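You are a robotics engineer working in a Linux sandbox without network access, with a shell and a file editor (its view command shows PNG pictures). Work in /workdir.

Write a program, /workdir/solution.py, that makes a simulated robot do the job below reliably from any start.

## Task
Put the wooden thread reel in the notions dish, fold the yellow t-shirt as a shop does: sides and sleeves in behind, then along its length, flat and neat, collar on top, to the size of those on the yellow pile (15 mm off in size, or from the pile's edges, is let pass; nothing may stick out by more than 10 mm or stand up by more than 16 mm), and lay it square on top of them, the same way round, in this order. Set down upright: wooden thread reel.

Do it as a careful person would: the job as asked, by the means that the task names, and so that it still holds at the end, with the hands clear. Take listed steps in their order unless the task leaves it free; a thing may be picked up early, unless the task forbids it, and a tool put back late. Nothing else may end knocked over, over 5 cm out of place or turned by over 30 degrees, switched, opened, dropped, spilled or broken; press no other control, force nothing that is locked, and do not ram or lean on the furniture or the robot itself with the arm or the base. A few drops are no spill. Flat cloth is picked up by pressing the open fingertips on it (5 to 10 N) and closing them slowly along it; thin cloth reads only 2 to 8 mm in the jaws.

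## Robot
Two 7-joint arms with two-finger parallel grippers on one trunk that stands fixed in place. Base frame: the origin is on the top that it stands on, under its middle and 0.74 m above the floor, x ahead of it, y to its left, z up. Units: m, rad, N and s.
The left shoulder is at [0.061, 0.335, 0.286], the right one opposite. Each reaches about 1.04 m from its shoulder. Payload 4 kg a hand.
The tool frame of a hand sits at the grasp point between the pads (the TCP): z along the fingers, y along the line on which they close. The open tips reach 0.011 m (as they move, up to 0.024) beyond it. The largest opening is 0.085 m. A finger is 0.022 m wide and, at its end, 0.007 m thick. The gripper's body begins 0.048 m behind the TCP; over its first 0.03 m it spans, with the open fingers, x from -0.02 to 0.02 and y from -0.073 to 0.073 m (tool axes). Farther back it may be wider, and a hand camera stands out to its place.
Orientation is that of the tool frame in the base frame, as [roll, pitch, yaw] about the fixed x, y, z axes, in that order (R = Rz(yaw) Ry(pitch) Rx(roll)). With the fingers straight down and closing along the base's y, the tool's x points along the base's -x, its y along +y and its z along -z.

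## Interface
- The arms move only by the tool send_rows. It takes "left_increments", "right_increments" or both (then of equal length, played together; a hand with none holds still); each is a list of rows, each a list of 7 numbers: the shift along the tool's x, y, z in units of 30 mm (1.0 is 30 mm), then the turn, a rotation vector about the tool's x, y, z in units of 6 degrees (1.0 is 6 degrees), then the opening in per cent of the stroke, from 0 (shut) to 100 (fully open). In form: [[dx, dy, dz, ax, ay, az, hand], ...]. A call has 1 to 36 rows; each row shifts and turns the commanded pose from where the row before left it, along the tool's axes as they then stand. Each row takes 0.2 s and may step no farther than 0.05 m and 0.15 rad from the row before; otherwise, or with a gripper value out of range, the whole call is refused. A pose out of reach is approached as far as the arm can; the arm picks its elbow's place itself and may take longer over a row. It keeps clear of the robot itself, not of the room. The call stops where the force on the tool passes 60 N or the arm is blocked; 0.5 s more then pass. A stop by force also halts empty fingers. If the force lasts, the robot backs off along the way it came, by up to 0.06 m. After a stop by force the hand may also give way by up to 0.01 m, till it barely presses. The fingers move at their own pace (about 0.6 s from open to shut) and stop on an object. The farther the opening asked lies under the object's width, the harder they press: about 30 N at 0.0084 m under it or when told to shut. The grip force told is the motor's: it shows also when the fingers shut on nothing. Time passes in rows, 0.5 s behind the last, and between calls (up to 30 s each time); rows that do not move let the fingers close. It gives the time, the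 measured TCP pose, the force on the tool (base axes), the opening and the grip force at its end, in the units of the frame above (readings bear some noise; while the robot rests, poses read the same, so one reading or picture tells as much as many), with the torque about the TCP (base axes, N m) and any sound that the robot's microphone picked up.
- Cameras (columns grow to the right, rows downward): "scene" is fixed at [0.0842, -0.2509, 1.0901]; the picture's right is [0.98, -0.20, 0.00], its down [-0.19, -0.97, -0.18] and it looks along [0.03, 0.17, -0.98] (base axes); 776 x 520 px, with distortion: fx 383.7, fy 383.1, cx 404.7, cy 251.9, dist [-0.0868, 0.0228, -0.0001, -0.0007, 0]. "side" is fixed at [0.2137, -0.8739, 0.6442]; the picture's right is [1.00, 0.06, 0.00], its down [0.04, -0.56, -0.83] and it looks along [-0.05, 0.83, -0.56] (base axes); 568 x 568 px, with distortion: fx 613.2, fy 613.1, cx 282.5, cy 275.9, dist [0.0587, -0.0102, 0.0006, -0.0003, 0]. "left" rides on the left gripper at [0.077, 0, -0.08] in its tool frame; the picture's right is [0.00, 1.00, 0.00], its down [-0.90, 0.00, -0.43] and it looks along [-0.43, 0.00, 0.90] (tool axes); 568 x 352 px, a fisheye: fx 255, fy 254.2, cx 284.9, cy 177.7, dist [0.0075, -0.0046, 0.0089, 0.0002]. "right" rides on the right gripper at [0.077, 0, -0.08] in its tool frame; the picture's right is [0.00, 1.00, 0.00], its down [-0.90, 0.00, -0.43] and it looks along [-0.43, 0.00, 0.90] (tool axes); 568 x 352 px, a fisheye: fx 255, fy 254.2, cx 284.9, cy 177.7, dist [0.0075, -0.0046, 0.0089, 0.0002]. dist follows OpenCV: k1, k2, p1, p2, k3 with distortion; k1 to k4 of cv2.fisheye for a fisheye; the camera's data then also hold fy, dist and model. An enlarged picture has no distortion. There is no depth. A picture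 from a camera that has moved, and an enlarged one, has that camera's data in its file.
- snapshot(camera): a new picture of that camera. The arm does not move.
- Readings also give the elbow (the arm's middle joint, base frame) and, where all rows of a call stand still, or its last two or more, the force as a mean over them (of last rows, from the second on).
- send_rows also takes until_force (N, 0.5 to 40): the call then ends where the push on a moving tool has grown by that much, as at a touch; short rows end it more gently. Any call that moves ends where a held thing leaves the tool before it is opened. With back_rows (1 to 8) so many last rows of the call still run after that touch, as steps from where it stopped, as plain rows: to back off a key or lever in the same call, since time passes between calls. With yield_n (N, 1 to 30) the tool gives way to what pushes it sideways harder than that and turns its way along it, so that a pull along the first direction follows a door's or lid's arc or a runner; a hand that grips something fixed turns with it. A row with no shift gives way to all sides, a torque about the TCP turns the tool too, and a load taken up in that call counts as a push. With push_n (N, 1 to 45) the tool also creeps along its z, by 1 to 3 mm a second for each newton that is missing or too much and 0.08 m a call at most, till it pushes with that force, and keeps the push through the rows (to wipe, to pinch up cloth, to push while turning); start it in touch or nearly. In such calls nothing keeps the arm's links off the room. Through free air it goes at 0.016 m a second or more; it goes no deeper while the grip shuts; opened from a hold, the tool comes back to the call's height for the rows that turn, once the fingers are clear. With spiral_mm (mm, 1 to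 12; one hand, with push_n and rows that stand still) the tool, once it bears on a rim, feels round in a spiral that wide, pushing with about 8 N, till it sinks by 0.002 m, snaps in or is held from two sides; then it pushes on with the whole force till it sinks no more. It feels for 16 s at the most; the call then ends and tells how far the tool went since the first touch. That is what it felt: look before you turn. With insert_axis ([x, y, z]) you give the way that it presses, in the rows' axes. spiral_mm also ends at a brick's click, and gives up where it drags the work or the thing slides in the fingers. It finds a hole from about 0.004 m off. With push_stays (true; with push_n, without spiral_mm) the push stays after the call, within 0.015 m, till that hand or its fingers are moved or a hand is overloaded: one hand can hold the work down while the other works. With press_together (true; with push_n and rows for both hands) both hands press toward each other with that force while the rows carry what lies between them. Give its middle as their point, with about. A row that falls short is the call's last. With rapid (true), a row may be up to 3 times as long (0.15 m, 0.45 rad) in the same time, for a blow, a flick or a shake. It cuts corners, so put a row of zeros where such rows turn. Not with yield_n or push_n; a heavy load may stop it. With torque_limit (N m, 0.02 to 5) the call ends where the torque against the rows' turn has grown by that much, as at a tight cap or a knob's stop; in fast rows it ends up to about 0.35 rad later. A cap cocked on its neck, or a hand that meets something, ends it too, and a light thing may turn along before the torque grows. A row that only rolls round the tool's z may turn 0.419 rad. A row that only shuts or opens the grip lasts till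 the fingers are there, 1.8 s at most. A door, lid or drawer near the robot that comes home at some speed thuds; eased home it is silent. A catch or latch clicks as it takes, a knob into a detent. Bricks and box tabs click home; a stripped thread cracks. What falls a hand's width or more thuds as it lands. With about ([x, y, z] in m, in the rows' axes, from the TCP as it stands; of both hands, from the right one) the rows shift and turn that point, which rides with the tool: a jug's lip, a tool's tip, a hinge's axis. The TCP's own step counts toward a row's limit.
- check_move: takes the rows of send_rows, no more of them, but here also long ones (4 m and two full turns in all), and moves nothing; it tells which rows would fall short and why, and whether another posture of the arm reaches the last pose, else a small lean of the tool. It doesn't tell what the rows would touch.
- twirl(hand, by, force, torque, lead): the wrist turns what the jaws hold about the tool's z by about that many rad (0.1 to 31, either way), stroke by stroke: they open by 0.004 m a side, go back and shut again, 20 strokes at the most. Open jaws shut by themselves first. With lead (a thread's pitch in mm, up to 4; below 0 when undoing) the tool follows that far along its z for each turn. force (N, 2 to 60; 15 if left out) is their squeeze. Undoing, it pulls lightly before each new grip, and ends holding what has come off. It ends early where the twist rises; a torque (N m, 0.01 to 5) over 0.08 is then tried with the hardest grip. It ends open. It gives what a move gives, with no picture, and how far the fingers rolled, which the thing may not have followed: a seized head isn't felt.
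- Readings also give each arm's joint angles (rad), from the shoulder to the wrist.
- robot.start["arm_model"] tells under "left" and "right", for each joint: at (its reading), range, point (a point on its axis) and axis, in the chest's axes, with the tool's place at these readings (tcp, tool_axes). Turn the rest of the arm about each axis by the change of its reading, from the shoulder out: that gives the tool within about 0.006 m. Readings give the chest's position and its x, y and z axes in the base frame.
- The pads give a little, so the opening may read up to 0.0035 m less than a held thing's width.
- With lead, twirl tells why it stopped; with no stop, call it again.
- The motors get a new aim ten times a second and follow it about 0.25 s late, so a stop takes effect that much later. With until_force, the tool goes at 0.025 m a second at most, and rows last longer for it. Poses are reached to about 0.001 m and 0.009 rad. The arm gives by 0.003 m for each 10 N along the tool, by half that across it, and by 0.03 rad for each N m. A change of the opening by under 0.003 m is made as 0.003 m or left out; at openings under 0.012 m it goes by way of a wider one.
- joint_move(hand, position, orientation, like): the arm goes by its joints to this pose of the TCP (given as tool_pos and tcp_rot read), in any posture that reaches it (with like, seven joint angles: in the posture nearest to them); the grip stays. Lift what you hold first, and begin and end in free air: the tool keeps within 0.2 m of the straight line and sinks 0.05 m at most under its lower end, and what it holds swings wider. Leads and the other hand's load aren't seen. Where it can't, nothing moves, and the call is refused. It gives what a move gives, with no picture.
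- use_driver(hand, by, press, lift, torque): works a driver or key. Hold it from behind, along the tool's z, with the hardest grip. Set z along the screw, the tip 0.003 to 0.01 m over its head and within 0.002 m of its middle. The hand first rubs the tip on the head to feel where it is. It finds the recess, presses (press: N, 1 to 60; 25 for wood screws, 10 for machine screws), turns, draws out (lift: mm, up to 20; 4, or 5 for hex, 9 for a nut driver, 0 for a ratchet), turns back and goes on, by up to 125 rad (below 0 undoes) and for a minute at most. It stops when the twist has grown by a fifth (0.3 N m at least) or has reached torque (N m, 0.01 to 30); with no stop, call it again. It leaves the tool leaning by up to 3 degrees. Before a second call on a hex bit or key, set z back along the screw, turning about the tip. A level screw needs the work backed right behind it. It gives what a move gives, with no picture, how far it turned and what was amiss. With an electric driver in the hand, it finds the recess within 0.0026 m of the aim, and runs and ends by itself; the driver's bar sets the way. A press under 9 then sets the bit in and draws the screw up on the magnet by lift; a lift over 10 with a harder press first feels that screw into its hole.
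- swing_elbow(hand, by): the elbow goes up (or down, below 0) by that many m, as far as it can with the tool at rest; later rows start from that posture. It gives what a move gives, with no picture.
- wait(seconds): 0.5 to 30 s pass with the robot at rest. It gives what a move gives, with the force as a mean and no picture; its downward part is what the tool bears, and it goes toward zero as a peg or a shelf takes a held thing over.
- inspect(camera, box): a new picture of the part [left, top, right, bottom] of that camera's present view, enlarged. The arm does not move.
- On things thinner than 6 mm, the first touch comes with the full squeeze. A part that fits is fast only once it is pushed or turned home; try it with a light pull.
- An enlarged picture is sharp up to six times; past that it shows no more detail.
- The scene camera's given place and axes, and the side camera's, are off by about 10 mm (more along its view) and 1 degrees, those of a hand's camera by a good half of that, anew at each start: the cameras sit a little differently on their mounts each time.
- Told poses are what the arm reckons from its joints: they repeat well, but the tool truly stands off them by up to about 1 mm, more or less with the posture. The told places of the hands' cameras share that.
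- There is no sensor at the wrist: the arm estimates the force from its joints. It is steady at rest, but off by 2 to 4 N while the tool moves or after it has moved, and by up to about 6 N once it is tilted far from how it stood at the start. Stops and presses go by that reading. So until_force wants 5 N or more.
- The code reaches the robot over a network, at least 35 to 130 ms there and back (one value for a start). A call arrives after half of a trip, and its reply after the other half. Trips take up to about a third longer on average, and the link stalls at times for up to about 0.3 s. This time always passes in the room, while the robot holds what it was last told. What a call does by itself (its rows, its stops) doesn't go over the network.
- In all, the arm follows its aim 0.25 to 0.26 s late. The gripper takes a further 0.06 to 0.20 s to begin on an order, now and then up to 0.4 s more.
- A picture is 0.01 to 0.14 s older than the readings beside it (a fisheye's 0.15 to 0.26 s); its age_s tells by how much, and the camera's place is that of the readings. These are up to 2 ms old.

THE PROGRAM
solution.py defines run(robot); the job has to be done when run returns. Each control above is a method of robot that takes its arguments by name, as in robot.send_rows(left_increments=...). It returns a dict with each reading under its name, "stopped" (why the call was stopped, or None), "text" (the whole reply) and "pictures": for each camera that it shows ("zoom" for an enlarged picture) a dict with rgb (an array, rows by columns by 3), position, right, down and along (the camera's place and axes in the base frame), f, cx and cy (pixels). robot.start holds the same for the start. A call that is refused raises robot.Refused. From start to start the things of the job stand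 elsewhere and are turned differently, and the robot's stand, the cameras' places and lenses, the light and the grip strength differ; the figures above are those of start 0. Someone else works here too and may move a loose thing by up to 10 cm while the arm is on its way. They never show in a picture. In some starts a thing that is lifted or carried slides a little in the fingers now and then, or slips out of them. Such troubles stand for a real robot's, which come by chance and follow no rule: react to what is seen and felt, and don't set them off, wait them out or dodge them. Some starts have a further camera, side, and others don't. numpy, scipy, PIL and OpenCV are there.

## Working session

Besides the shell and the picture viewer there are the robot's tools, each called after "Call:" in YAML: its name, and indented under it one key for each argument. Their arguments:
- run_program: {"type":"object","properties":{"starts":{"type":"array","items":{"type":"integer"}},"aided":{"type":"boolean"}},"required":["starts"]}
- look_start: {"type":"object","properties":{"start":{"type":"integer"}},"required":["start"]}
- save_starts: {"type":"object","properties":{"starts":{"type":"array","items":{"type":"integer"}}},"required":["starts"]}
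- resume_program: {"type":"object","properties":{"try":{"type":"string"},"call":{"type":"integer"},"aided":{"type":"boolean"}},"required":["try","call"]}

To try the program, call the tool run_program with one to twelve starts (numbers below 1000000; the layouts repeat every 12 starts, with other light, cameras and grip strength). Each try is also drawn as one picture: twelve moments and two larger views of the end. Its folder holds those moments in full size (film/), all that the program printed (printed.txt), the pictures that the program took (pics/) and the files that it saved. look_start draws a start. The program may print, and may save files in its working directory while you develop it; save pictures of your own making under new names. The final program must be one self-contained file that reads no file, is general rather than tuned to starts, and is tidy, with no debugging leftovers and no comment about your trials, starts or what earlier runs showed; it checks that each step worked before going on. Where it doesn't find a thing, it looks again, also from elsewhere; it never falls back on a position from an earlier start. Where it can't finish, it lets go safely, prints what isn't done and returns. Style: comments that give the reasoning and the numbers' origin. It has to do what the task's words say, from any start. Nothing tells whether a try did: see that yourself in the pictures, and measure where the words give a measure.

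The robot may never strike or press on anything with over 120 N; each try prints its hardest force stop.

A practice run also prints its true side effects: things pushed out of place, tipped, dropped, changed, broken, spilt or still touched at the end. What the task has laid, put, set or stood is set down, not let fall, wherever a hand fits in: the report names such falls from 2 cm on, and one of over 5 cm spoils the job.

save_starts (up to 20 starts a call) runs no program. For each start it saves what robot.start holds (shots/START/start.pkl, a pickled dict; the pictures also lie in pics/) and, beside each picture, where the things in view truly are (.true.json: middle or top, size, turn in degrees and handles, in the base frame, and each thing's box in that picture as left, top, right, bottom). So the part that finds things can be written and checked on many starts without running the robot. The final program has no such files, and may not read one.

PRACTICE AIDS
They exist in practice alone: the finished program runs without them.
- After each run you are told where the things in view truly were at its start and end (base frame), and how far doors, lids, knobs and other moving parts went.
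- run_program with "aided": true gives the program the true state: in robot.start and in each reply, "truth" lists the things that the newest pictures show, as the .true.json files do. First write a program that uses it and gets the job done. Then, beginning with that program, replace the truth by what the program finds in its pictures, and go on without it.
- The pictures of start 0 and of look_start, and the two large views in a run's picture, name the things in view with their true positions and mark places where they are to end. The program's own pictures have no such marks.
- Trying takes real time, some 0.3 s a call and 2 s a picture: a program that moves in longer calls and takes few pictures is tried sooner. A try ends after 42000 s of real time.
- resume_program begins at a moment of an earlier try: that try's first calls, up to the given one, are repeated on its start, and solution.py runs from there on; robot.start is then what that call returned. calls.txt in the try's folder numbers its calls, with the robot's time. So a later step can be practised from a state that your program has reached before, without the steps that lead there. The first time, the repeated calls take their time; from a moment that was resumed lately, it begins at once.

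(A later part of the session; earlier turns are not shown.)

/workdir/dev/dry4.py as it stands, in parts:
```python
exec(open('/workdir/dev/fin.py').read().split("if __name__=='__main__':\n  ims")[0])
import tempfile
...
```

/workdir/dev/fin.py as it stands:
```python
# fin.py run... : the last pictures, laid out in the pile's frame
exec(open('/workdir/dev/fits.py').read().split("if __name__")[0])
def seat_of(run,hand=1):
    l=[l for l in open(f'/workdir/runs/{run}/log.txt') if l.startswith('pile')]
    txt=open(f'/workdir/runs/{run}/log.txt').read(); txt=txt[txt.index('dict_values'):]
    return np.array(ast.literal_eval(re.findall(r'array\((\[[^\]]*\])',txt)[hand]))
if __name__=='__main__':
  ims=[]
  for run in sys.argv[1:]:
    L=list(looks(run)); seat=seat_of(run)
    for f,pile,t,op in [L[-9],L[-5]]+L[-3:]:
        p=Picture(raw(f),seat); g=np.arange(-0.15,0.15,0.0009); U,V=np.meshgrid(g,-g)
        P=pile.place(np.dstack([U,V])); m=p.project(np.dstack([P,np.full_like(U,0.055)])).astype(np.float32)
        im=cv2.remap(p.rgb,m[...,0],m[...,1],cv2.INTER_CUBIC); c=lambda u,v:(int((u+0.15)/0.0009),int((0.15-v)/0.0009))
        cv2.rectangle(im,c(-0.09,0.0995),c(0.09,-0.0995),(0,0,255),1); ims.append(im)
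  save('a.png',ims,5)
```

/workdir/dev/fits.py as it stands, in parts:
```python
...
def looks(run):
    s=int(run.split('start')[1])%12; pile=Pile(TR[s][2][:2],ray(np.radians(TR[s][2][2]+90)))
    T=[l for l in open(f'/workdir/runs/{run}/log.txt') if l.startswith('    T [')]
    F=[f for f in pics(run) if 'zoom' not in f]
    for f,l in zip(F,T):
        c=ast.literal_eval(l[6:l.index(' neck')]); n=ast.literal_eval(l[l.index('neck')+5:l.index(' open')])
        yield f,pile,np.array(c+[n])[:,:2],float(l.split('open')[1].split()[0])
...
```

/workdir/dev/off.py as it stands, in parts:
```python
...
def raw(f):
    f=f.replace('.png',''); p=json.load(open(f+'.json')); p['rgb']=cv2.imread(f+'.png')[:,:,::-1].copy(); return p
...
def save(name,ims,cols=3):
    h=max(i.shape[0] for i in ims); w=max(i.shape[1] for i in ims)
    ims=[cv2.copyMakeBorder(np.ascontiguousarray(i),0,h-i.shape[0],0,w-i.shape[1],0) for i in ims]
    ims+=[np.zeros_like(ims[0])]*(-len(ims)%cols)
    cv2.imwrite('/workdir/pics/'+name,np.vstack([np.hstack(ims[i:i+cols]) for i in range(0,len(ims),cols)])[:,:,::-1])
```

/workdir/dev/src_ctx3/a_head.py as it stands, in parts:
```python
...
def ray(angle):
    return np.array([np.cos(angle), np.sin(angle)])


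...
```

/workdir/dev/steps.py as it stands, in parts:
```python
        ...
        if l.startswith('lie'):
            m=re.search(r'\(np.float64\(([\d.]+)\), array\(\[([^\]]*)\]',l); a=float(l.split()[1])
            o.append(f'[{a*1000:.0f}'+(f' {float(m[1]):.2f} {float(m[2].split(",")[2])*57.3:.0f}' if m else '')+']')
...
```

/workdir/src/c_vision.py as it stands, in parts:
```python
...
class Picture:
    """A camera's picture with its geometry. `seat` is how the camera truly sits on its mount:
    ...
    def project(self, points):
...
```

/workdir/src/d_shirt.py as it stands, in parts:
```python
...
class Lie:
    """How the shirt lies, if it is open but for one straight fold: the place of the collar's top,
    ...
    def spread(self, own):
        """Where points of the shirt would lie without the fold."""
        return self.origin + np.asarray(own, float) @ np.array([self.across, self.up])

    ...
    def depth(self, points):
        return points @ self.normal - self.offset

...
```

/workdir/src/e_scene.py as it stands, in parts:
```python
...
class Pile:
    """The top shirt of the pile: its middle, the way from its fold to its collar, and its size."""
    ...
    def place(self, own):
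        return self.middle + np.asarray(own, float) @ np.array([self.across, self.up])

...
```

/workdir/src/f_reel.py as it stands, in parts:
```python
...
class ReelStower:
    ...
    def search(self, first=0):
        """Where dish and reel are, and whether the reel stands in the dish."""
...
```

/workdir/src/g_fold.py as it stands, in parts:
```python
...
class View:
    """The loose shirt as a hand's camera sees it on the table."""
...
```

```bash
cd /workdir; cat dev/fits.py | head -40; ls runs/033_start25 runs/033_start25/pics | head -30; cat src/c_vision.py; sed -n 1,156p src/e_scene.py
```

```text
# fits.py TRY : fit_lie on all standard looks against truth
exec(open('/workdir/dev/off.py').read()); exec(open('/workdir/dev/truth.py').read())
import re,ast,pickle
def looks(run):
    s=int(run.split('start')[1])%12; pile=Pile(TR[s][2][:2],ray(np.radians(TR[s][2][2]+90)))
    T=[l for l in open(f'/workdir/runs/{run}/log.txt') if l.startswith('    T [')]
    F=[f for f in pics(run) if 'zoom' not in f]
    for f,l in zip(F,T):
        c=ast.literal_eval(l[6:l.index(' neck')]); n=ast.literal_eval(l[l.index('neck')+5:l.index(' open')])
        yield f,pile,np.array(c+[n])[:,:2],float(l.split('open')[1].split()[0])
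OWN=np.array([(0.137,-0.39),(-0.137,-0.39),(-0.228,-0.105),(0.228,-0.105),(0,-0.018)])
def err(lie,t): return min((np.linalg.norm(lie.place(OWN*[s,1])-t,axis=1) for s in (1,-1)),key=np.sum)
if __name__=='__main__':
  out=[]
  for r in sorted(glob.glob(f'/workdir/runs/{sys.argv[1]}_*')):
    run=r.split('/')[-1]
    for f,pile,t,op in looks(run):
        p=pic(f)
        if 'right' not in f or np.linalg.norm(p.place-(0.377,-0.31,0.44))>0.02: continue
        v=View(p,pile)
        if v.area<0.05 or (v.area<0.075 and op>0 and np.linalg.norm(t[0]-t[1])<0.12 and np.linalg.norm(t[2]-t[3])<0.15): continue
        lie=fit_lie(v); e=err(lie,t); d=np.abs(lie.outside(v.outline))
        out.append((lie.match,run[4:],f.split('/')[-1][:3],round(v.area,3),op,(e*1000).round().astype(int).tolist(),round(np.percentile(d,90)*1000),round(d.max()*1000),round(np.degrees(wrap(bearing(lie.up))))))
  for o in sorted(out): print(f'{o[0]:.3f}',*o[1:])
runs/033_start25:
calls.txt
d01_v.jpg
d02_v.jpg
d03_v.jpg
d04_v.jpg
d05_v.jpg
d06_v.jpg
d07_v.jpg
d08_v.jpg
d09_v.jpg
d10_v.jpg
d11_v.jpg
d12_v.jpg
d13_v.jpg
d14_v.jpg
d15_v.jpg
d16_v.jpg
d17_v.jpg
d18_v.jpg
d19_v.jpg
d20_v.jpg
d21_v.jpg
d22_v.jpg
d23_v.jpg
d24_v.jpg
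d25_v.jpg
d26_v.jpg
d27_v.jpg
d28_v.jpg


# --------------------------------------------------------------------------------------------
# Seeing
# --------------------------------------------------------------------------------------------

class Picture:
    """A camera's picture with its geometry. `seat` is how the camera truly sits on its mount:
    a shift and a turn along its own axes."""

    def __init__(self, data, seat=(0, 0, 0, 0, 0, 0)):
        self.data, self.rgb = data, np.ascontiguousarray(data["rgb"])
        told = np.array([data["right"], data["down"], data["along"]], float)
        self.place = data["position"] + np.array(seat[:3]) @ told
        self.axes = Rotation.from_rotvec(seat[3:]).as_matrix().T @ told
        self.focal = np.array([data["f"], data.get("fy", data["f"])], float)
        self.centre = np.array([data["cx"], data["cy"]], float)
        self.dist, self.fisheye = data.get("dist"), data.get("model") == "fisheye"

    def project(self, points):
        c = (np.asarray(points, float) - self.place) @ self.axes.T
        xy = c[..., :2] / np.maximum(c[..., 2:], 1e-4)
        if self.dist is not None:
            k, r2 = self.dist, (xy ** 2).sum(-1, keepdims=True)
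            if self.fisheye:
                r = np.sqrt(r2) + 1e-12
                t = np.arctan(r)
                t2 = t * t
                xy = xy * t * (1 + t2 * (k[0] + t2 * (k[1] + t2 * (k[2] + t2 * k[3])))) / r
            else:
                r2 = np.minimum(r2, 3.0)
                tangential = np.array([k[3], k[2]])
                xy = xy * (1 + r2 * (k[0] + r2 * (k[1] + r2 * k[4])) + 2 * (xy @ tangential)[..., None]) + r2 * tangential
        return xy * self.focal + self.centre

    def rays(self, pixels):
        xy = (np.asarray(pixels, float).reshape(-1, 1, 2) - self.centre) / self.focal
        if self.dist is not None:
            undo = cv2.fisheye.undistortPoints if self.fisheye else cv2.undistortPoints
            xy = undo(xy, np.eye(3), np.array(self.dist, float))
        d = np.column_stack([xy.reshape(-1, 2), np.ones(len(xy))]) @ self.axes
        return d / np.linalg.norm(d, axis=1, keepdims=True)

    def on_level(self, pixels, z):
        d = self.rays(pixels)
        return (self.place + d * ((z - self.place[2]) / d[:, 2:]))[:, :2]


class Plan:
    """A picture laid out on a level plane: rows run along x, columns along y."""

    def __init__(self, picture, low, high, z, res):
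        self.low, self.res, self.z, self.picture = np.array(low, float), res, z, picture
        self.x, self.y = np.meshgrid(np.arange(low[0], high[0], res), np.arange(low[1], high[1], res), indexing="ij")
        self.map = picture.project(np.stack([self.x, self.y, np.full_like(self.x, z)], -1)).astype(np.float32)
        self.rgb = self.warp(picture.rgb)

    def warp(self, image):
        return cv2.remap(image, self.map[..., 0], self.map[..., 1], cv2.INTER_LINEAR)

    def points(self, mask):
        return np.column_stack([self.x[mask], self.y[mask]])

    def pixel(self, xy):
        """Column and row of base points."""
        return ((np.asarray(xy)[..., :2] - self.low) / self.res)[..., ::-1]

    def sample(self, layer, xy):
        return cv2.remap(layer.astype(np.float32), self.pixel(xy).astype(np.float32)[None], None, cv2.INTER_LINEAR)[0]


def yellowness(rgb):
    """log(green / blue): it hardly changes with shade. Wood gives 0.3 to 0.45, the cloth twice that."""
    smooth = cv2.GaussianBlur(rgb.astype(np.float32), (0, 0), 0.7)
    return np.log((smooth[..., 1] + 6) / (smooth[..., 2] + 6))


def cloth_level(plan):
    """The yellowness half way between the table's and the cloth's in this picture."""
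    values = yellowness(plan.rgb)[(plan.x > 0.06) & (plan.x < 0.40) & (plan.rgb[..., 0] > 70)]
    values = values[values > 0.15]
    level = 0.58
    for _ in range(4):
        wood, cloth = values[values < level], values[values >= level]
        if min(len(wood), len(cloth)) < 200:
            break
        level = (np.median(wood) + np.median(cloth)) / 2
    return level


def filled(mask):
    outlines, _ = cv2.findContours(mask.astype(np.uint8), cv2.RETR_EXTERNAL, cv2.CHAIN_APPROX_NONE)
    return cv2.drawContours(np.zeros(mask.shape, np.uint8), outlines, -1, 1, -1) > 0


def largest(mask):
    count, labels, stats, _ = cv2.connectedComponentsWithStats(mask.astype(np.uint8))
    return labels == 1 + np.argmax(stats[1:, 4]) if count > 1 else np.zeros(mask.shape, bool)


def blobs(mask, least, most):
    count, labels, stats, _ = cv2.connectedComponentsWithStats(mask.astype(np.uint8))
    return [labels == i for i in range(1, count) if least < stats[i, 4] < most]


def disc(radius):
    return cv2.getStructuringElement(cv2.MORPH_ELLIPSE, (2 * radius + 1, 2 * radius + 1))


def blurred(image, sigma):
    return cv2.GaussianBlur(image.astype(np.float32), (0, 0), sigma)


def relief(pictures, low, high, levels, res):
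    """The heights of what lies in several pictures: for each place, the level at which their
    grain agrees best. Also where it agrees well enough to be believed."""
    costs = []
    for z in levels:
        grains = []
        for picture in pictures:
            light = np.log(Plan(picture, low, high, z, res).rgb[..., :2].mean(2) + 5)
            grain = blurred(light, 0.8) - blurred(light, 3)
            grains.append(grain / np.sqrt(blurred(grain ** 2, 3) + 0.004 ** 2))
        costs.append(blurred(np.var(grains, 0), 4))
    best = np.clip(np.argmin(costs, 0), 1, len(levels) - 2)
    below, least, above = (np.take_along_axis(np.array(costs), (best + d)[None], 0)[0] for d in (-1, 0, 1))
    between = np.clip((below - above) / (2 * (below + above - 2 * least) + 1e-9), -1, 1)
    heights = (levels[best] + between * (levels[1] - levels[0])).astype(np.float32)
    sure = least < 0.45 * np.median(costs, 0)
    # A false height stands alone, or at a step; cloth rises smoothly.
    smooth = cv2.morphologyEx(heights, cv2.MORPH_GRADIENT, disc(2)) < 0.007
    return heights, cv2.morphologyEx((sure & smooth).astype(np.uint8), cv2.MORPH_OPEN, disc(4)) > 0


def find_seat(shots):
    """How a hand's camera sits on its mount: the seat under which the table's grain, seen with the
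    hand turned different ways, falls into one place. Solved from coarse grain to fine."""
    low, high, res = (0.0, -0.35), (0.40, 0.41), 0.002
    spread = np.array([0.005] * 3 + [0.009] * 3)        # the stated error of a hand's camera
    plans = [Plan(Picture(shot), low, high, 0.0, res) for shot in shots]
    grid = np.stack([plans[0].x, plans[0].y, 0 * plans[0].x], -1)[::2, ::2].reshape(-1, 3)
    woods, drifts = [], []
    for plan in plans:
        tint = plan.warp(yellowness(plan.picture.rgb))
        wood = (tint > 0.2) & (tint < cloth_level(plan)) & (plan.rgb[..., 0] > 60)
        woods.append(cv2.erode(wood.astype(np.uint8), disc(4)).astype(np.float32))
        moved = [plan.picture.on_level(Picture(plan.picture.data, step).project(grid), 0.0) for step in np.diag(spread) * 0.1]
        drifts.append(np.stack([plan.pixel(m) - plan.pixel(grid) for m in moved], -1) * 10)
    seat = np.zeros(6)
    for sigma in (3.5, 2.0, 1.0):
        layers = []
        for plan, wood in zip(plans, woods):
            light = np.log(plan.rgb.mean(2) + 5) * wood
            fine, coarse = (blurred(light, s) / (blurred(wood, s) + 1e-4) for s in (sigma, 3 * sigma))
            grain = (fine - coarse) * wood
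            grain /= np.sqrt(blurred(grain ** 2, 6 * sigma) / (blurred(wood, 6 * sigma) + 1e-4) + 0.003 ** 2)
            layers.append(np.dstack([grain, *np.gradient(grain)[::-1], cv2.erode(wood, disc(2))]))
        for _ in range(12):
            seen = []
            for layer, drift in zip(layers, drifts):
                where = (plans[0].pixel(grid) + drift @ seat).astype(np.float32)
                sample = cv2.remap(layer, where[None], None, cv2.INTER_LINEAR)[0]
                seen.append((sample[:, 0], (sample[:, 1:3, None] * drift).sum(1), sample[:, 3] > 0.99))
            normal, pull = 30 * np.eye(6), 30 * seat
            for (a, slope_a, valid_a), (b, slope_b, valid_b) in combinations(seen, 2):
                valid = valid_a & valid_b
                miss, slope = (a - b)[valid], (slope_a - slope_b)[valid]
                weighted = slope.T / (1 + (miss / 0.7) ** 2)
                normal, pull = normal + weighted @ slope, pull + weighted @ miss
            seat = seat - 1.5 * np.linalg.solve(normal, pull)      # noise in the slopes shortens the steps
    return seat * spread


# --------------------------------------------------------------------------------------------
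# The things on the table
# --------------------------------------------------------------------------------------------

TABLE_LOW, TABLE_HIGH = (-0.05, -0.66), (0.415, 0.43)       # the part of the top that is searched
REEL_RADIUS, REEL_HEIGHT = 0.018, 0.05
DISH_WIDTH, DISH_RIM, DISH_FLOOR = 0.10, 0.028, 0.004


class Pile:
    """The top shirt of the pile: its middle, the way from its fold to its collar, and its size."""
    WIDTH, LENGTH, TOP = 0.18, 0.199, 0.041
    PRINT = np.array([0.002, -0.0604])      # where the white print sits on it, across and up

    def __init__(self, middle, to_collar):
        self.middle, self.up = np.array(middle, float), unit(to_collar)
        self.across = -left_of(self.up)

    def place(self, own):
        return self.middle + np.asarray(own, float) @ np.array([self.across, self.up])

    def own(self, points):
        return (points - self.middle) @ np.array([self.across, self.up]).T

    def rim(self, margin=0.0):
        corners = self.place(np.array([(1, 1), (-1, 1), (-1, -1), (1, -1)]) * [self.WIDTH / 2 + margin, self.LENGTH / 2 + margin])
        return np.linspace(corners, np.roll(corners, -1, 0), 20, endpoint=False).reshape(-1, 2)

    def box(self, margin):
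        return np.array([at(p, z) for p in self.rim(margin) for z in (0, self.TOP)])


def garments(picture):
    """The pixels that show yellow cloth, with its print, and those of the print's white alone."""
    tint = yellowness(picture.rgb)
    level = cloth_level(Plan(picture, TABLE_LOW, TABLE_HIGH, 0.02, 0.003))
    yellow = cv2.morphologyEx((tint > level).astype(np.uint8), cv2.MORPH_OPEN, disc(1)) > 0
    white = (tint < 0.35 * level) & (picture.rgb.min(2) > 0.6 * np.median(picture.rgb[yellow][:, 0])) if yellow.any() else yellow
    return yellow, white


def spot_pile(picture):
    """The pile, roughly: a white print with a yellow rectangle of the right size about it."""
    yellow, white = garments(picture)
    plan = Plan(picture, TABLE_LOW, TABLE_HIGH, Pile.TOP, 0.002)
    yellow, white = (plan.warp(m.astype(np.uint8) * 255) > 127 for m in (yellow, white))
    cloth = (yellow | white).astype(np.float32)
    best = 0.0, None
    for blob in blobs(white, 0.001 / plan.res ** 2, 0.004 / plan.res ** 2):
        for angle in np.radians(np.arange(0, 360, 3)):
            pile = Pile(plan.points(blob).mean(0), ray(angle))
            pile.middle = pile.place(-Pile.PRINT)
            inside, around = (plan.sample(m, pile.rim(margin)).mean() for m, margin in ((cloth, -0.022), (yellow, 0.012)))
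            if inside > 0.85 and inside - 0.5 * around > best[0]:
                best = inside - 0.5 * around, pile
    return best[1] if best[0] > 0.7 else None


def measure_pile(pictures, rough):
    """The pile's top shirt. What is cloth in all pictures at that shirt's level gives its sides
    without the shirt beneath, and so its turn; its edges are rounded, so the print gives its place."""
    prints, common = [], True
    for picture in pictures:
        yellow, white = garments(picture)
        plan = Plan(picture, rough.middle - 0.16, rough.middle + 0.16, Pile.TOP - 0.001, 0.001)
        near = np.hypot(*(np.dstack([plan.x, plan.y]) - rough.place(Pile.PRINT)).T).T < 0.05
        white = largest((plan.warp(white.astype(np.uint8) * 255) > 127) & near)
        if white.sum() < 800:
            return None
        prints.append(plan.points(white).mean(0))
        plan = Plan(picture, rough.middle - 0.16, rough.middle + 0.16, Pile.TOP - 0.010, 0.001)
        common = common & (plan.warp(yellow.astype(np.uint8) * 255) > 127)
    cloth, pile = plan.points(largest(common)), rough
    for _ in range(3):
        own, heights = pile.own(cloth), np.arange(-0.07, 0.061, 0.005)
        rows = [own[(np.abs(own[:, 1] - h) < 0.0025) & (np.abs(own[:, 0]) < 0.11), 0] for h in heights]
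        if min(map(len, rows)) < 100:
            return None
        slope, offset = np.polyfit(heights, [(row.min() + row.max()) / 2 for row in rows], 1)
        pile = Pile(np.mean(prints, 0), pile.up + slope * pile.across)
        pile.middle = pile.place(-Pile.PRINT)
    return pile if abs(offset) < 0.008 else None


def find_dish(picture):
    """The middle of the teal dish, if all of it is in view."""
    plan = Plan(picture, TABLE_LOW, np.add(TABLE_HIGH, 0.04), DISH_RIM * 0.7, 0.0015)
    smooth = blurred(plan.rgb, 0.7)
    teal = (smooth[..., 1] > 1.15 * smooth[..., 0] + 3) & (smooth[..., 2] > 1.1 * smooth[..., 0] + 3)
    points = plan.points(largest(cv2.morphologyEx(teal.astype(np.uint8), cv2.MORPH_OPEN, disc(1))))
    if len(points) < 1000:
        return None
    middle, size, _ = cv2.minAreaRect(points.astype(np.float32))
    return np.array(middle, float) if 0.9 * DISH_WIDTH < min(size) and max(size) < 1.35 * DISH_WIDTH else None


def find_reel(picture, floor=0.0):
    """Where the reel stands upright: a dark hole in an even wooden disc at the reel's height,
    with yellow thread under it on the side toward the camera. It wants a slanting view."""
    tint, level = yellowness(picture.rgb), cloth_level(Plan(picture, TABLE_LOW, TABLE_HIGH, 0.02, 0.003))
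    plan = Plan(picture, TABLE_LOW, TABLE_HIGH, floor + REEL_HEIGHT, 0.001)
    light, top_tint = np.log(plan.rgb.mean(2) + 5), plan.warp(tint)
    hole = blurred(light, 7) - blurred(light, 2)
    peaks = (hole == cv2.dilate(hole, disc(6))) & (hole > 0.06) & (blurred(top_tint, 7) > 0.15)
    circle = ray(np.linspace(0, 2 * np.pi, 24, endpoint=False)).T

    def yellow(points):
        return (cv2.remap(tint, picture.project(points).astype(np.float32)[None], None, cv2.INTER_LINEAR) > level).mean()

    best = 0.0, None
    for point, depth in zip(plan.points(peaks), hole[peaks]):
        ring, toward = point + 0.011 * circle, unit(picture.place[:2] - point)
        even = plan.sample(light, ring).std() < 0.08 and 0.15 < np.median(plan.sample(top_tint, ring)) < level
        thread = [at(point + 0.014 * toward + 0.006 * s * left_of(toward), floor + z) for s in (-1, 0, 1) for z in (0.012, 0.02, 0.028)]
        beside = [at(point + 0.026 * s * left_of(toward), floor + z) for s in (-1, 1) for z in (0.012, 0.028)]
        if even and yellow(thread) > 0.5 and yellow(beside) < 0.3 and depth > best[0]:
            best = depth, point
    return best[1]


class Eyes:
    """The hands' cameras."""

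    def __init__(self, robot, arms):
        self.robot, self.arms = robot, arms
        self.seats = {hand: np.zeros(6) for hand in (arms.left, arms.right)}

    def take(self, hand):
        reply = self.robot.snapshot(camera=hand.name)
        LOG.seen(reply)  #DEV
        return Picture(reply["pictures"][hand.name], self.seats[hand])

    def aim(self, target, heading, distance=0.33, slant=0.25):
        """The aim from which a hand's camera looks at a point, between picture's middle and fingers."""
        level = at(ray(heading), 0)
        x, z = np.cos(slant) * level - np.sin(slant) * UP, -np.sin(slant) * level - np.cos(slant) * UP
        camera = target - distance * unit(z - 0.17 * x)
        return Aim(camera - 0.077 * x + (0.08 + TIPS) * z, heading, STROKE, -slant * ray(heading))

    def tour(self, hand, aims):
        pictures = []
        for aim in aims:
            self.arms.go({hand: aim})
            pictures.append(self.take(hand))
        return pictures

    def circle(self, hand, pile):
        """Pictures of the pile from three sides."""
        return self.tour(hand, [self.aim(at(pile.middle, Pile.TOP), heading) for heading in (-0.45, 0.8, 2.0)])

    def calibrate(self, hand, pictures):
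        """Find the camera's seat from these pictures, and give them back corrected."""
        self.seats[hand] = find_seat([picture.data for picture in pictures])
        return [Picture(picture.data, self.seats[hand]) for picture in pictures]
```

```bash
cd /workdir; cat dev/off.py; cat dev/truth.py | cut -c1-200 | head -20; cat > dev/fin2.py <<'E'
# fin2.py run... : per run: strip look, packet look, and the last survey's pictures, laid out in the pile's frame
exec(open('/workdir/dev/fin.py').read().split("if __name__")[0])
def surveys(run):
    """(index of picture) for each 'N ' line: the 3 pictures before it"""
    n=0; out=[]
    for l in open(f'/workdir/runs/{run}/log.txt'):
        if l.startswith('    T ['): n+=1
        elif l.startswith(('N laid','N pats')): out.append((l[2:6],n))
        elif l.startswith('size'): out.append(('size',n))
    return out
def pile_of(run):
    l=[l for l in open(f'/workdir/runs/{run}/log.txt') if l.startswith('pile')][-1]
    m=re.match(r'pile \[([^\]]*)\] ([-\d.]+)',l)
    return Pile([float(v) for v in m[1].split()],ray(np.radians(float(m[2])+90)))
if __name__=='__main__':
  ims=[]
  for run in sys.argv[1:]:
    L=list(looks(run)); seat=seat_of(run); S=surveys(run)
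    last=[n for t,n in S if t=='pats'][-1]; sizes=[n for t,n in S if t=='size' and n<last][-2:]
    g=np.arange(-0.14,0.14,0.00085); U,V=np.meshgrid(g,-g)
    for k,i in enumerate([sizes[0]-1,sizes[1]-1,last-3,last-2,last-1]):
        f,pile,t,op=L[i]; p=Picture(raw(f),seat); z=0.055
        if k<2:
            v=View(p,pile); c=v.cloth.mean(0); sc=1.5 if k==0 else 1
            P=c+np.dstack([-U,-V])*sc; z=0.012
        else: P=pile.place(np.dstack([U,V]))
        m=p.project(np.dstack([P,np.full_like(U,z)])).astype(np.float32)
        im=cv2.remap(p.rgb,m[...,0],m[...,1],cv2.INTER_CUBIC); c=lambda u,v:(int((u+0.14)/0.00085),int((0.14-v)/0.00085))
        if k>=1: cv2.rectangle(im,c(-0.09,0.0995),c(0.09,-0.0995),(0,0,255),1)
        cv2.putText(im,run[9:],(2,14),0,0.5,(0,0,0),1); ims.append(im)
  save('a.png',ims,5)
E
python3 dev/fin2.py 033_start25 033_start26 033_start29 033_start33
```

```text
"""Offline access to the library parts."""
import glob,json,sys,os
exec(''.join(open(f).read() for f in sorted(glob.glob('/workdir/src/[a-y]_*.py'))+['/workdir/src/z_log.py']))
def raw(f):
    f=f.replace('.png',''); p=json.load(open(f+'.json')); p['rgb']=cv2.imread(f+'.png')[:,:,::-1].copy(); return p
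def pic(f): return Picture(raw(f))
def pics(run,cam='*'): return sorted(f for f in glob.glob(f'/workdir/runs/{run}/pics/*_{cam}.png') if '/000_' not in f)
def grid(plan,im,step=0.05):
    im=np.ascontiguousarray(im[::-1,::-1]); H,W=im.shape[:2]
    for x in np.arange(np.ceil(plan.x.min()/step),plan.x.max()/step)*step:
        for y in np.arange(np.ceil(plan.y.min()/step),plan.y.max()/step)*step:
            c,r=plan.pixel([x,y]); cv2.drawMarker(im,(int(round(W-1-c)),int(round(H-1-r))),(0,0,255),0,5,1)
            if abs(y-np.ceil(plan.y.min()/step)*step)<1e-6: cv2.putText(im,f'{x:.2f}',(W-32,int(H-1-r)),0,0.35,(0,0,255),1)
            if abs(x-np.ceil(plan.x.min()/step)*step)<1e-6: cv2.putText(im,f'{y:.2f}',(int(W-1-c)-15,H-3),0,0.35,(0,0,255),1)
    return im
def save(name,ims,cols=3):
    h=max(i.shape[0] for i in ims); w=max(i.shape[1] for i in ims)
    ims=[cv2.copyMakeBorder(np.ascontiguousarray(i),0,h-i.shape[0],0,w-i.shape[1],0) for i in ims]
    ims+=[np.zeros_like(ims[0])]*(-len(ims)%cols)
    cv2.imwrite('/workdir/pics/'+name,np.vstack([np.hstack(ims[i:i+cols]) for i in range(0,len(ims),cols)])[:,:,::-1])
import numpy as np
# layout: reel, dish, pile top (x,y,yaw)
TR={0:((.191,.326),(.297,.296),(.192,.058,111)),1:((.17,.37),(.285,.368),(.228,.125,73)),2:((.176,.341),(.313,.347),(.218,.117,105)),
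3:((.192,.322),(.296,.346),(.19,.102,72)),4:((.171,.362),(.338,.361),(.228,.122,98)),5:((.151,.303),(.296,.332),(.186,.117,85)),
6:((.192,.351),(.301,.334),(.228,.133,84)),7:((.154,.346),(.332,.311),(.201,.101,97)),8:((.185,.371),(.291,.344),(.246,.087,92)),
9:((.174,.385),(.284,.309),(.214,.108,67)),10:((.17,.323),(.3,.355),(.232,.095,61)),11:((.207,.329),(.319,.324),(.237,.067,62))}
TR={k:[np.array(x) for x in v] for k,v in TR.items()}Traceback (most recent call last):
  File "/workdir/dev/fin2.py", line 2, in <module>
    exec(open('/workdir/dev/fin.py').read().split("if __name__")[0])
    ~~~~^^^^^^^^^^^^^^^^^^^^^^^^^^^^^^^^^^^^^^^^^^^^^^^^^^^^^^^^^^^^
  File "<string>", line 2
    exec(open('/workdir/dev/fits.py').read().split("
                                                   ^
SyntaxError: unterminated string literal (detected at line 2)
```

View /workdir/pics/a.png

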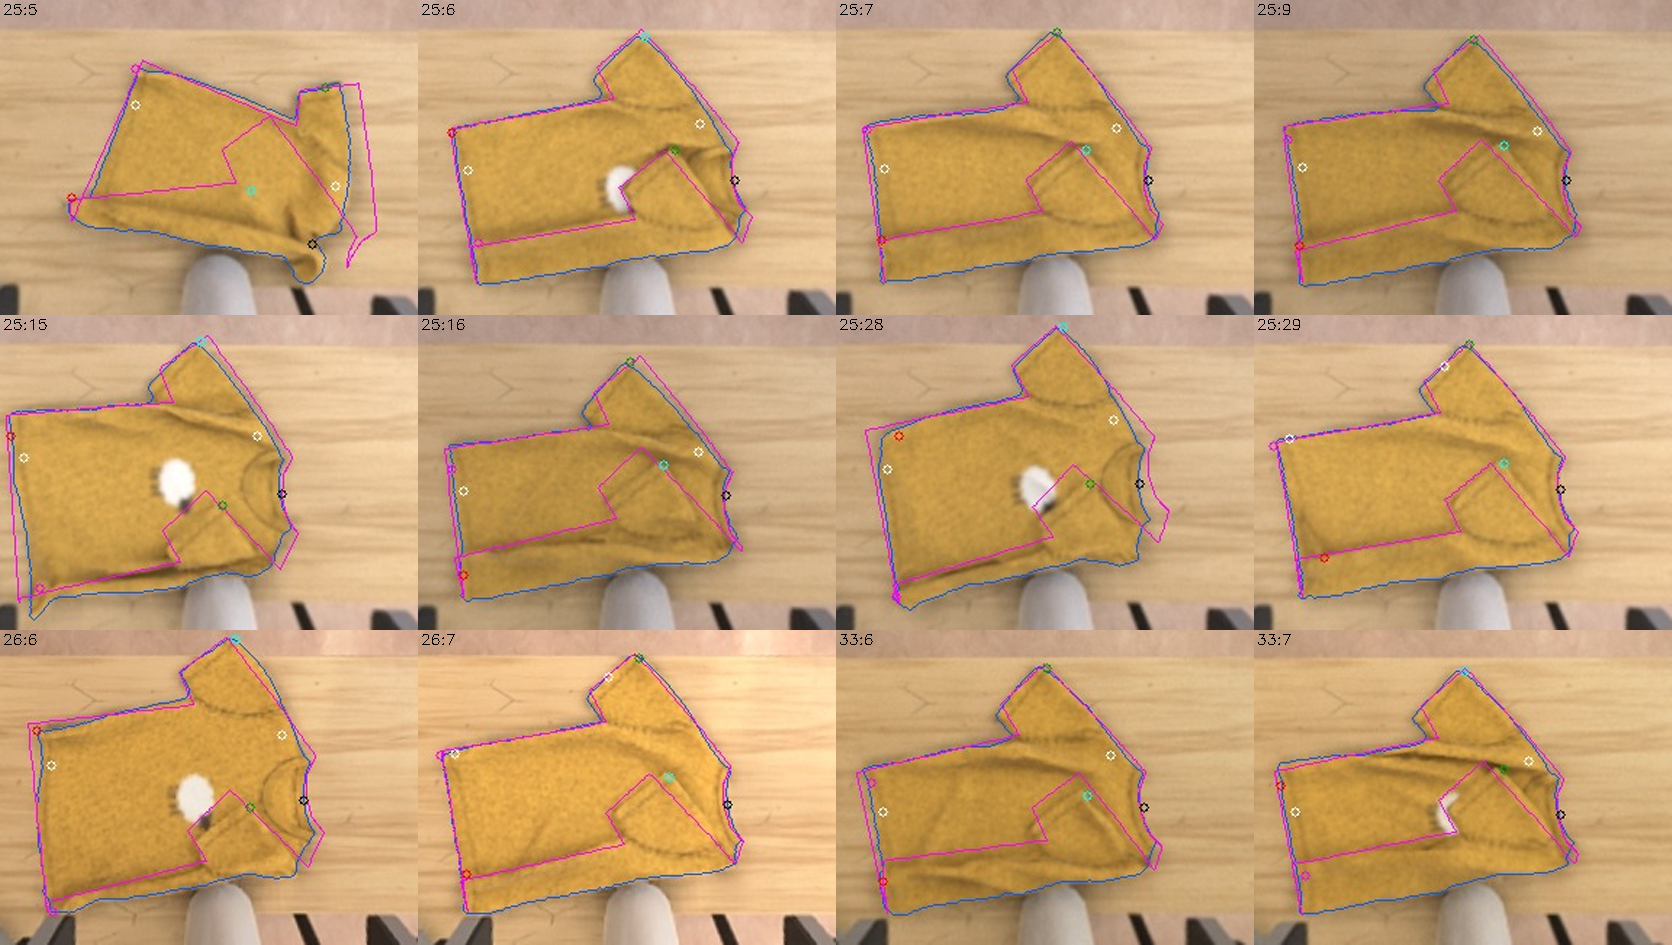

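```bash
cd /workdir; python3 - <<'E'
s=open('dev/fin2.py').read()
s=s.replace('''exec(open('/workdir/dev/fin.py').read().split("if __name__")[0])''','''exec(open('/workdir/dev/fits.py').read().split("if __na"+"me__")[0])
def seat_of(run,hand=1):
    txt=open(f'/workdir/runs/{run}/log.txt').read(); txt=txt[txt.index('dict_values'):]
    return np.array(ast.literal_eval(re.findall(r'array\\((\\[[^\\]]*\\])',txt)[hand]))''')
open('dev/fin2.py','w').write(s)
E
python3 dev/fin2.py 033_start25 033_start26 033_start29 033_start33
```

```text
(no output)
```

View /workdir/pics/a.png

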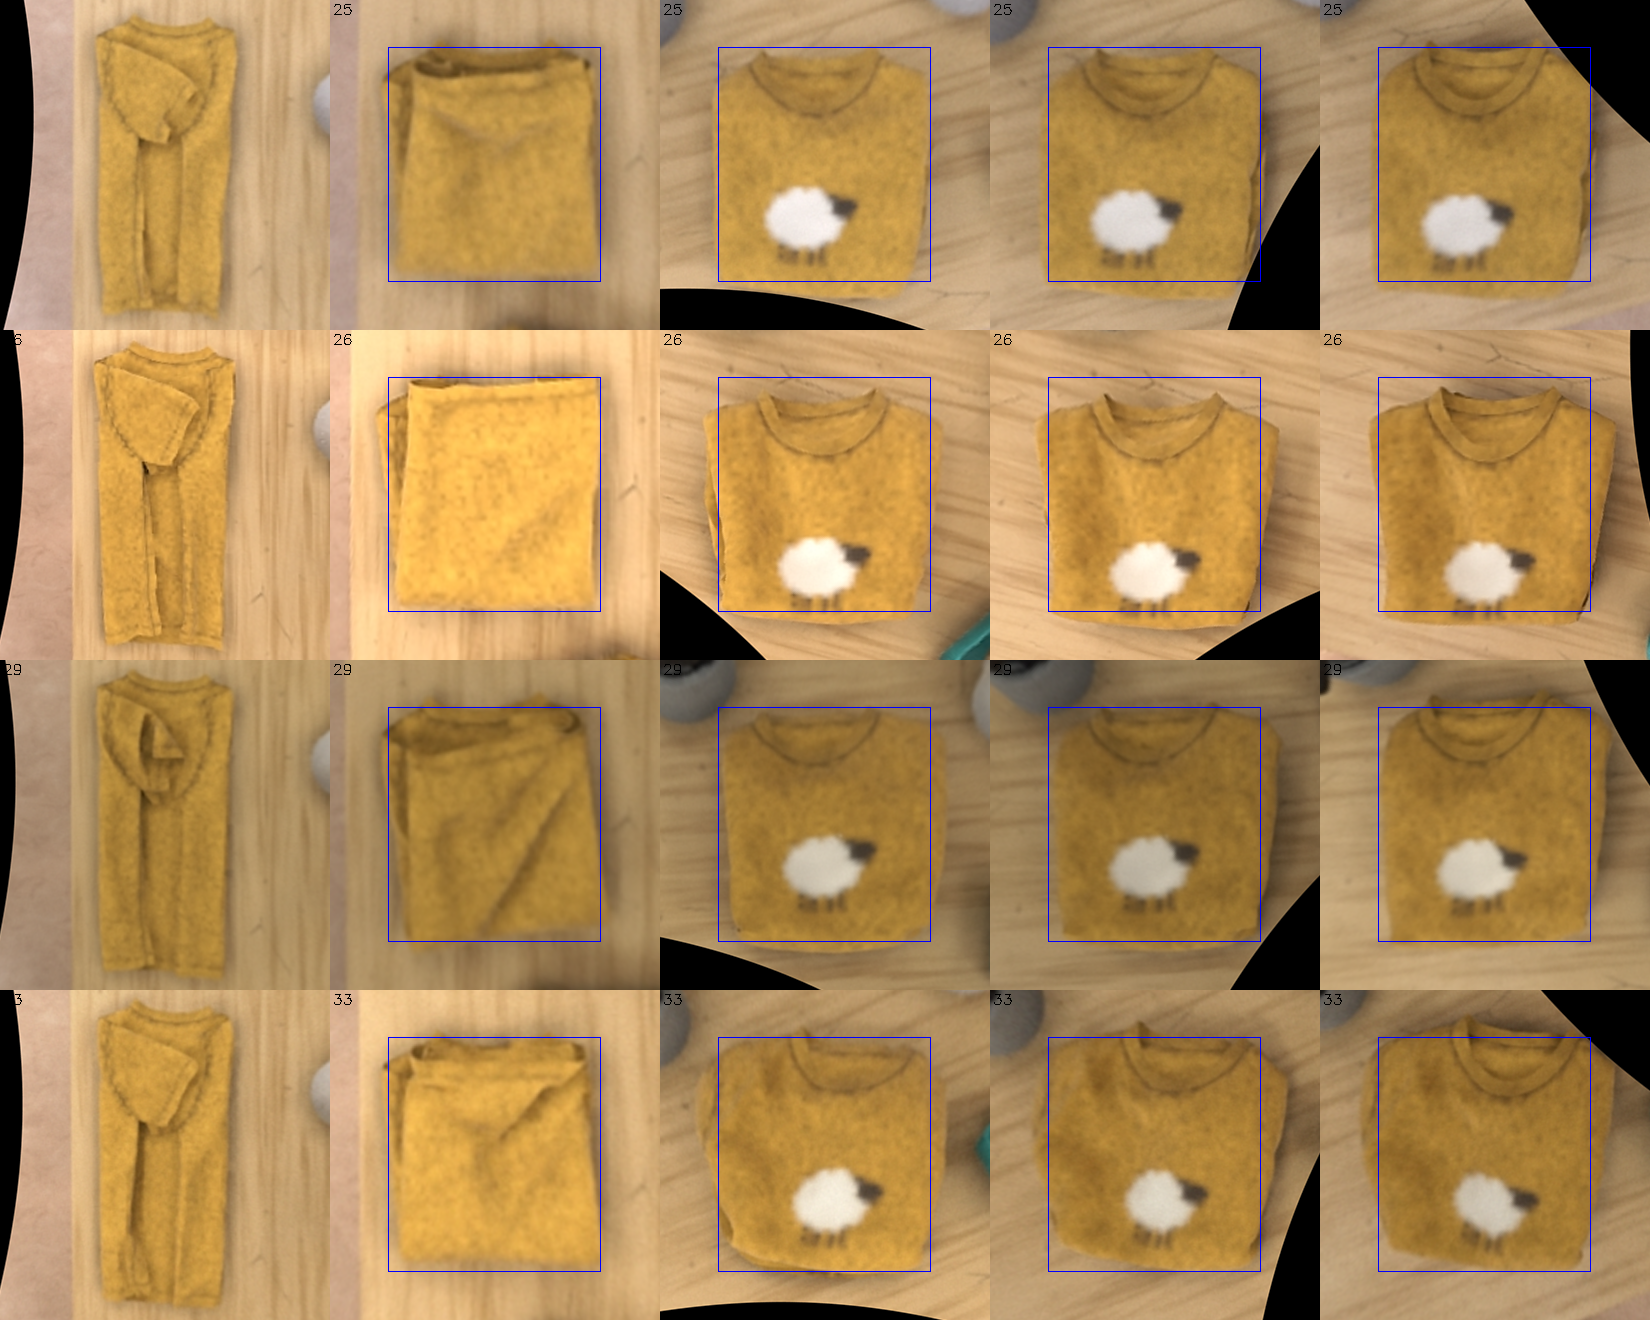

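```bash
cd /workdir; cat > dev/creases.py <<'E'
exec(open('/workdir/dev/off.py').read())
import re
for r in sorted(glob.glob(f'/workdir/runs/{sys.argv[1]}_*')):
    o=[]; prev=None; cur=None
    for l in open(r+'/log.txt'):
        if l.startswith('lie'):
            m=re.search(r'\(np.float64\(([\d.]+)\), array\(\[([^\]]*)\]',l); cur=None
            if m:
                L=Lie([float(v) for v in m[2].split(',')]); d=L.depth(L.spread([(0,-0.03),(0,-0.39)]))*1000
                cur=f"{'U' if float(l.split()[2])>2e-4 else 'D'}{d[0]:.0f}/{d[1]:.0f}({float(m[1])*100:.0f},{float(l.split()[1])*1000:.0f})"
        elif l.startswith('STEP'):
            s=l[5]
            if s in 'cf' or prev=='c': o.append(f"{'' if prev=='c' else ' || '+str(prev)+' '}{cur} {s}")
            prev=s
    print(r.split('start')[1],' '.join(o))
E
python3 dev/creases.py 033; echo; python3 dev/creases.py 031; grep -h TIGHT runs/033_*/log.txt | sed 's/np.float64//g' | cut -c1-120 | head -70
```

```text
24 
25  || a D13/103(85,73) c U86/83(95,89) c D74/78(95,88) c U69/78(96,87) c D68/87(95,87) c U63/72(95,84) c D62/76(94,84) c U60/60(95,81) V  || s U101/127(91,97) c D58/75(93,83) c U55/71(94,82) c D49/62(92,79) c U43/69(92,78) c D60/69(91,80) c U43/61(90,76) V  || s U92/109(92,92) c D84/81(96,90) f
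26  || s U99/123(94,99) c D82/90(97,93) f
27  || a D49/100(93,84) c D76/70(97,87) c U72/71(97,86) c D62/68(96,84) c U61/61(94,82) c D55/68(94,82) c U58/58(93,80) c D47/59(91,77) V
28  || s D96/106(93,93) c U73/88(97,90) c D73/79(96,88) c U70/81(96,88) c D74/72(96,86) c U67/79(96,86) c D65/87(94,87) V
29  || s D89/110(86,88) c U77/107(96,93) c D80/88(97,91) f
30  || s D94/117(95,96) c U82/90(97,92) c D72/84(96,89) c U75/78(96,88) c D73/85(95,89) c U65/66(96,84) c D65/73(95,86) V  || s U102/106(92,94) c D81/66(95,87) c U71/51(95,83) c D64/64(94,83) c D54/61(93,80) c D56/63(92,80) c U57/56(92,79) V
31  || s U98/105(91,92) c D82/98(96,93) c U79/84(97,90) c D76/88(97,90) f
32  || s D94/104(92,92) c U75/92(96,92) c D79/76(96,89) f
33  || s U109/122(92,96) c D81/62(95,85) c U66/66(95,84) c D63/72(94,84) c D57/57(93,81) c D55/60(93,80) c U54/60(92,80) V  || s D98/108(86,90) c U91/101(97,96) c D77/88(97,91) f
34  || s U105/87(87,87) c D86/111(97,95) c U82/93(97,92) c D75/96(96,91) c U75/93(96,90) c D74/86(97,89) f  || s U103/109(92,94) c D82/98(97,93) c D76/87(96,89) c D71/89(96,89) c U69/76(96,86) c U69/76(96,86) E
35  || s U131/73(94,96) c D80/74(96,89) f

12 
13  || s U99/54(88,83) c D87/103(96,94) c U96/91(97,94) c D86/78(96,90) f
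14 
15 
16  || s U91/110(93,94) c D87/91(97,92) f
17  || s D95/114(93,95) c U89/89(97,93) c D131/64(83,90) s
18 
19  || s U102/105(93,94) c D88/81(96,91) f
20  || s D95/89(85,87) c U131/93(84,96) s  || s U103/87(94,92) c D98/89(97,95) f
21 
22  || s U92/96(91,92) c D90/90(96,93) f
23 
TIGHT 0.0034 [(0.0041, 9.7)] [(0.0041, 9.1)]
TIGHT 0.0034 [(0.0041, 9.1)] [(0.0041, 9.7)]
TIGHT 0.001 [(0.0041, 9.7)] [(0.0041, 9.2)]
TIGHT 0.0034 [(0.0041, 9.7)] [(0.0031, 41.5)]
TIGHT 0.0034 [(0.0044, 6.6)] [(0.0044, 6.8)]
TIGHT 0.0034 [(0.0044, 6.8)] [(0.0044, 6.7)]
TIGHT 0.001 [(0.0044, 6.7)] [(0.0044, 7.4)]
TIGHT 0.0034 [(0.0061, 5.0)] [(0.0044, 34.8)]
TIGHT 0.0034 [(0.0061, 4.1)] [(0.0024, 26.0)]
TIGHT 0.0034 [(0.0041, 6.8)] [(0.0041, 6.7)]
TIGHT 0.0034 [(0.0041, 6.7)] [(0.0041, 5.9)]
TIGHT 0.001 [(0.0041, 5.9)] [(0.0041, 5.3)]
TIGHT 0.0034 [(0.0041, 9.9), (0.0041, 6.5)] [(0.0041, 9.9), (0.0041, 5.9)]
TIGHT 0.0034 [(0.0041, 9.9), (0.0041, 5.9)] [(0.0041, 9.5), (0.0041, 6.0)]
TIGHT 0.001 [(0.0041, 9.5), (0.0041, 6.0)] [(0.0041, 9.8), (0.0041, 6.3)]
TIGHT 0.0034 [(0.0041, 9.6)] [(0.0041, 9.9)]
TIGHT 0.0034 [(0.0041, 9.9)] [(0.0031, 40.8)]
TIGHT 0.0034 [(0.0041, 7.1)] [(0.0041, 7.3)]
TIGHT 0.0034 [(0.0041, 7.3)] [(0.0041, 6.7)]
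TIGHT 0.001 [(0.0041, 6.7)] [(0.0041, 6.7)]
TIGHT 0.0034 [(0.0048, 6.6), (0.0044, 5.5)] [(0.0048, 6.4), (0.0031, 42.6)]
TIGHT 0.0034 [(0.0048, 6.4)] [(0.0048, 6.7)]
TIGHT 0.001 [(0.0048, 6.7)] [(0.0048, 7.1)]
TIGHT 0.0034 [(0.0051, 4.8)] [(0.0037, 42.9)]
TIGHT 0.0034 [(0.0044, 8.8)] [(0.0044, 8.8)]
TIGHT 0.0034 [(0.0044, 8.8)] [(0.0044, 9.0)]
TIGHT 0.001 [(0.0044, 9.0)] [(0.0044, 9.2)]
TIGHT 0.0034 [(0.0068, 8.3)] [(0.0048, 27.9)]
TIGHT 0.0034 [(0.0049, 9.9)] [(0.0049, 10.1)]
TIGHT 0.0034 [(0.0053, 4.2)] [(0.003, 32.5)]
TIGHT 0.0034 [(0.0046, 7.7)] [(0.0046, 8.6)]
TIGHT 0.0034 [(0.0046, 8.6)] [(0.0046, 8.7)]
TIGHT 0.001 [(0.0046, 8.7)] [(0.0046, 8.6)]
TIGHT 0.0034 [(0.0049, 4.5)] [(0.0049, 4.4)]
TIGHT 0.0034 [(0.0049, 4.4)] [(0.0049, 4.2)]
TIGHT 0.001 [(0.0049, 4.2)] [(0.0049, 3.9)]
TIGHT 0.0034 [(0.0049, 7.0), (0.0068, 6.7)] [(0.0049, 6.8), (0.0034, 23.4)]
TIGHT 0.0034 [(0.0049, 6.8)] [(0.0049, 6.1)]
TIGHT 0.001 [(0.0049, 6.1)] [(0.0049, 6.2)]
TIGHT 0.0034 [(0.0065, 8.9)] [(0.0046, 26.7)]
TIGHT 0.0034 [(0.0076, 5.1)] [(0.0056, 20.2)]
TIGHT 0.0034 [(0.0072, 3.1)] [(0.0036, 31.6)]
TIGHT 0.0034 [(0.008, 5.5)] [(0.0048, 32.1)]
TIGHT 0.0034 [(0.0048, 3.8)] [(0.0036, 32.3)]
TIGHT 0.0034 [(0.0048, 6.8)] [(0.0044, 6.8)]
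TIGHT 0.0034 [(0.0044, 6.8)] [(0.0044, 6.3)]
TIGHT 0.001 [(0.0044, 6.3)] [(0.0044, 7.1)]
TIGHT 0.0034 [(0.0044, 9.7)] [(0.0036, 31.8)]
TIGHT 0.0034 [(0.0048, 9.5)] [(0.0036, 32.4)]
TIGHT 0.0034 [(0.0044, 7.5)] [(0.0044, 7.8)]
TIGHT 0.0034 [(0.0044, 7.8), (0.0044, 9.6)] [(0.0044, 7.2), (0.0044, 9.2)]
TIGHT 0.001 [(0.0044, 7.2), (0.0044, 9.2)] [(0.0044, 7.5), (0.0044, 8.9)]
TIGHT 0.0034 [(0.0076, 4.7)] [(0.006, 21.7)]
TIGHT 0.0034 [(0.0064, 9.8)] [(0.0056, 27.0)]
TIGHT 0.0034 [(0.0048, 7.9)] [(0.0048, 7.8)]
TIGHT 0.0034 [(0.0048, 7.8)] [(0.0048, 7.7)]
TIGHT 0.001 [(0.0048, 7.7)] [(0.0048, 7.8)]
TIGHT 0.0034 [(0.0072, 7.9)] [(0.006, 27.0)]
TIGHT 0.0034 [(0.0056, 4.9)] [(0.0056, 5.3)]
TIGHT 0.0034 [(0.0056, 5.3)] [(0.0052, 5.4)]
TIGHT 0.001 [(0.0052, 5.4)] [(0.0056, 5.3)]
TIGHT 0.0034 [(0.0072, 3.4)] [(0.0032, 27.3)]
TIGHT 0.0034 [(0.0056, 3.1), (0.0052, 4.9)] [(0.004, 22.5), (0.0052, 4.8)]
TIGHT 0.0034 [(0.0052, 4.8)] [(0.0052, 4.8)]
TIGHT 0.001 [(0.0052, 4.8)] [(0.0052, 4.8)]
TIGHT 0.0034 [(0.0052, 5.6)] [(0.0052, 5.7)]
TIGHT 0.0034 [(0.0052, 5.7)] [(0.0052, 6.1)]
TIGHT 0.001 [(0.0052, 6.1)] [(0.0052, 5.7)]
TIGHT 0.0034 [(0.0044, 7.1), (0.0056, 3.5)] [(0.0044, 7.0), (0.0036, 22.5)]
TIGHT 0.0034 [(0.0044, 7.0)] [(0.0044, 6.8)]
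```

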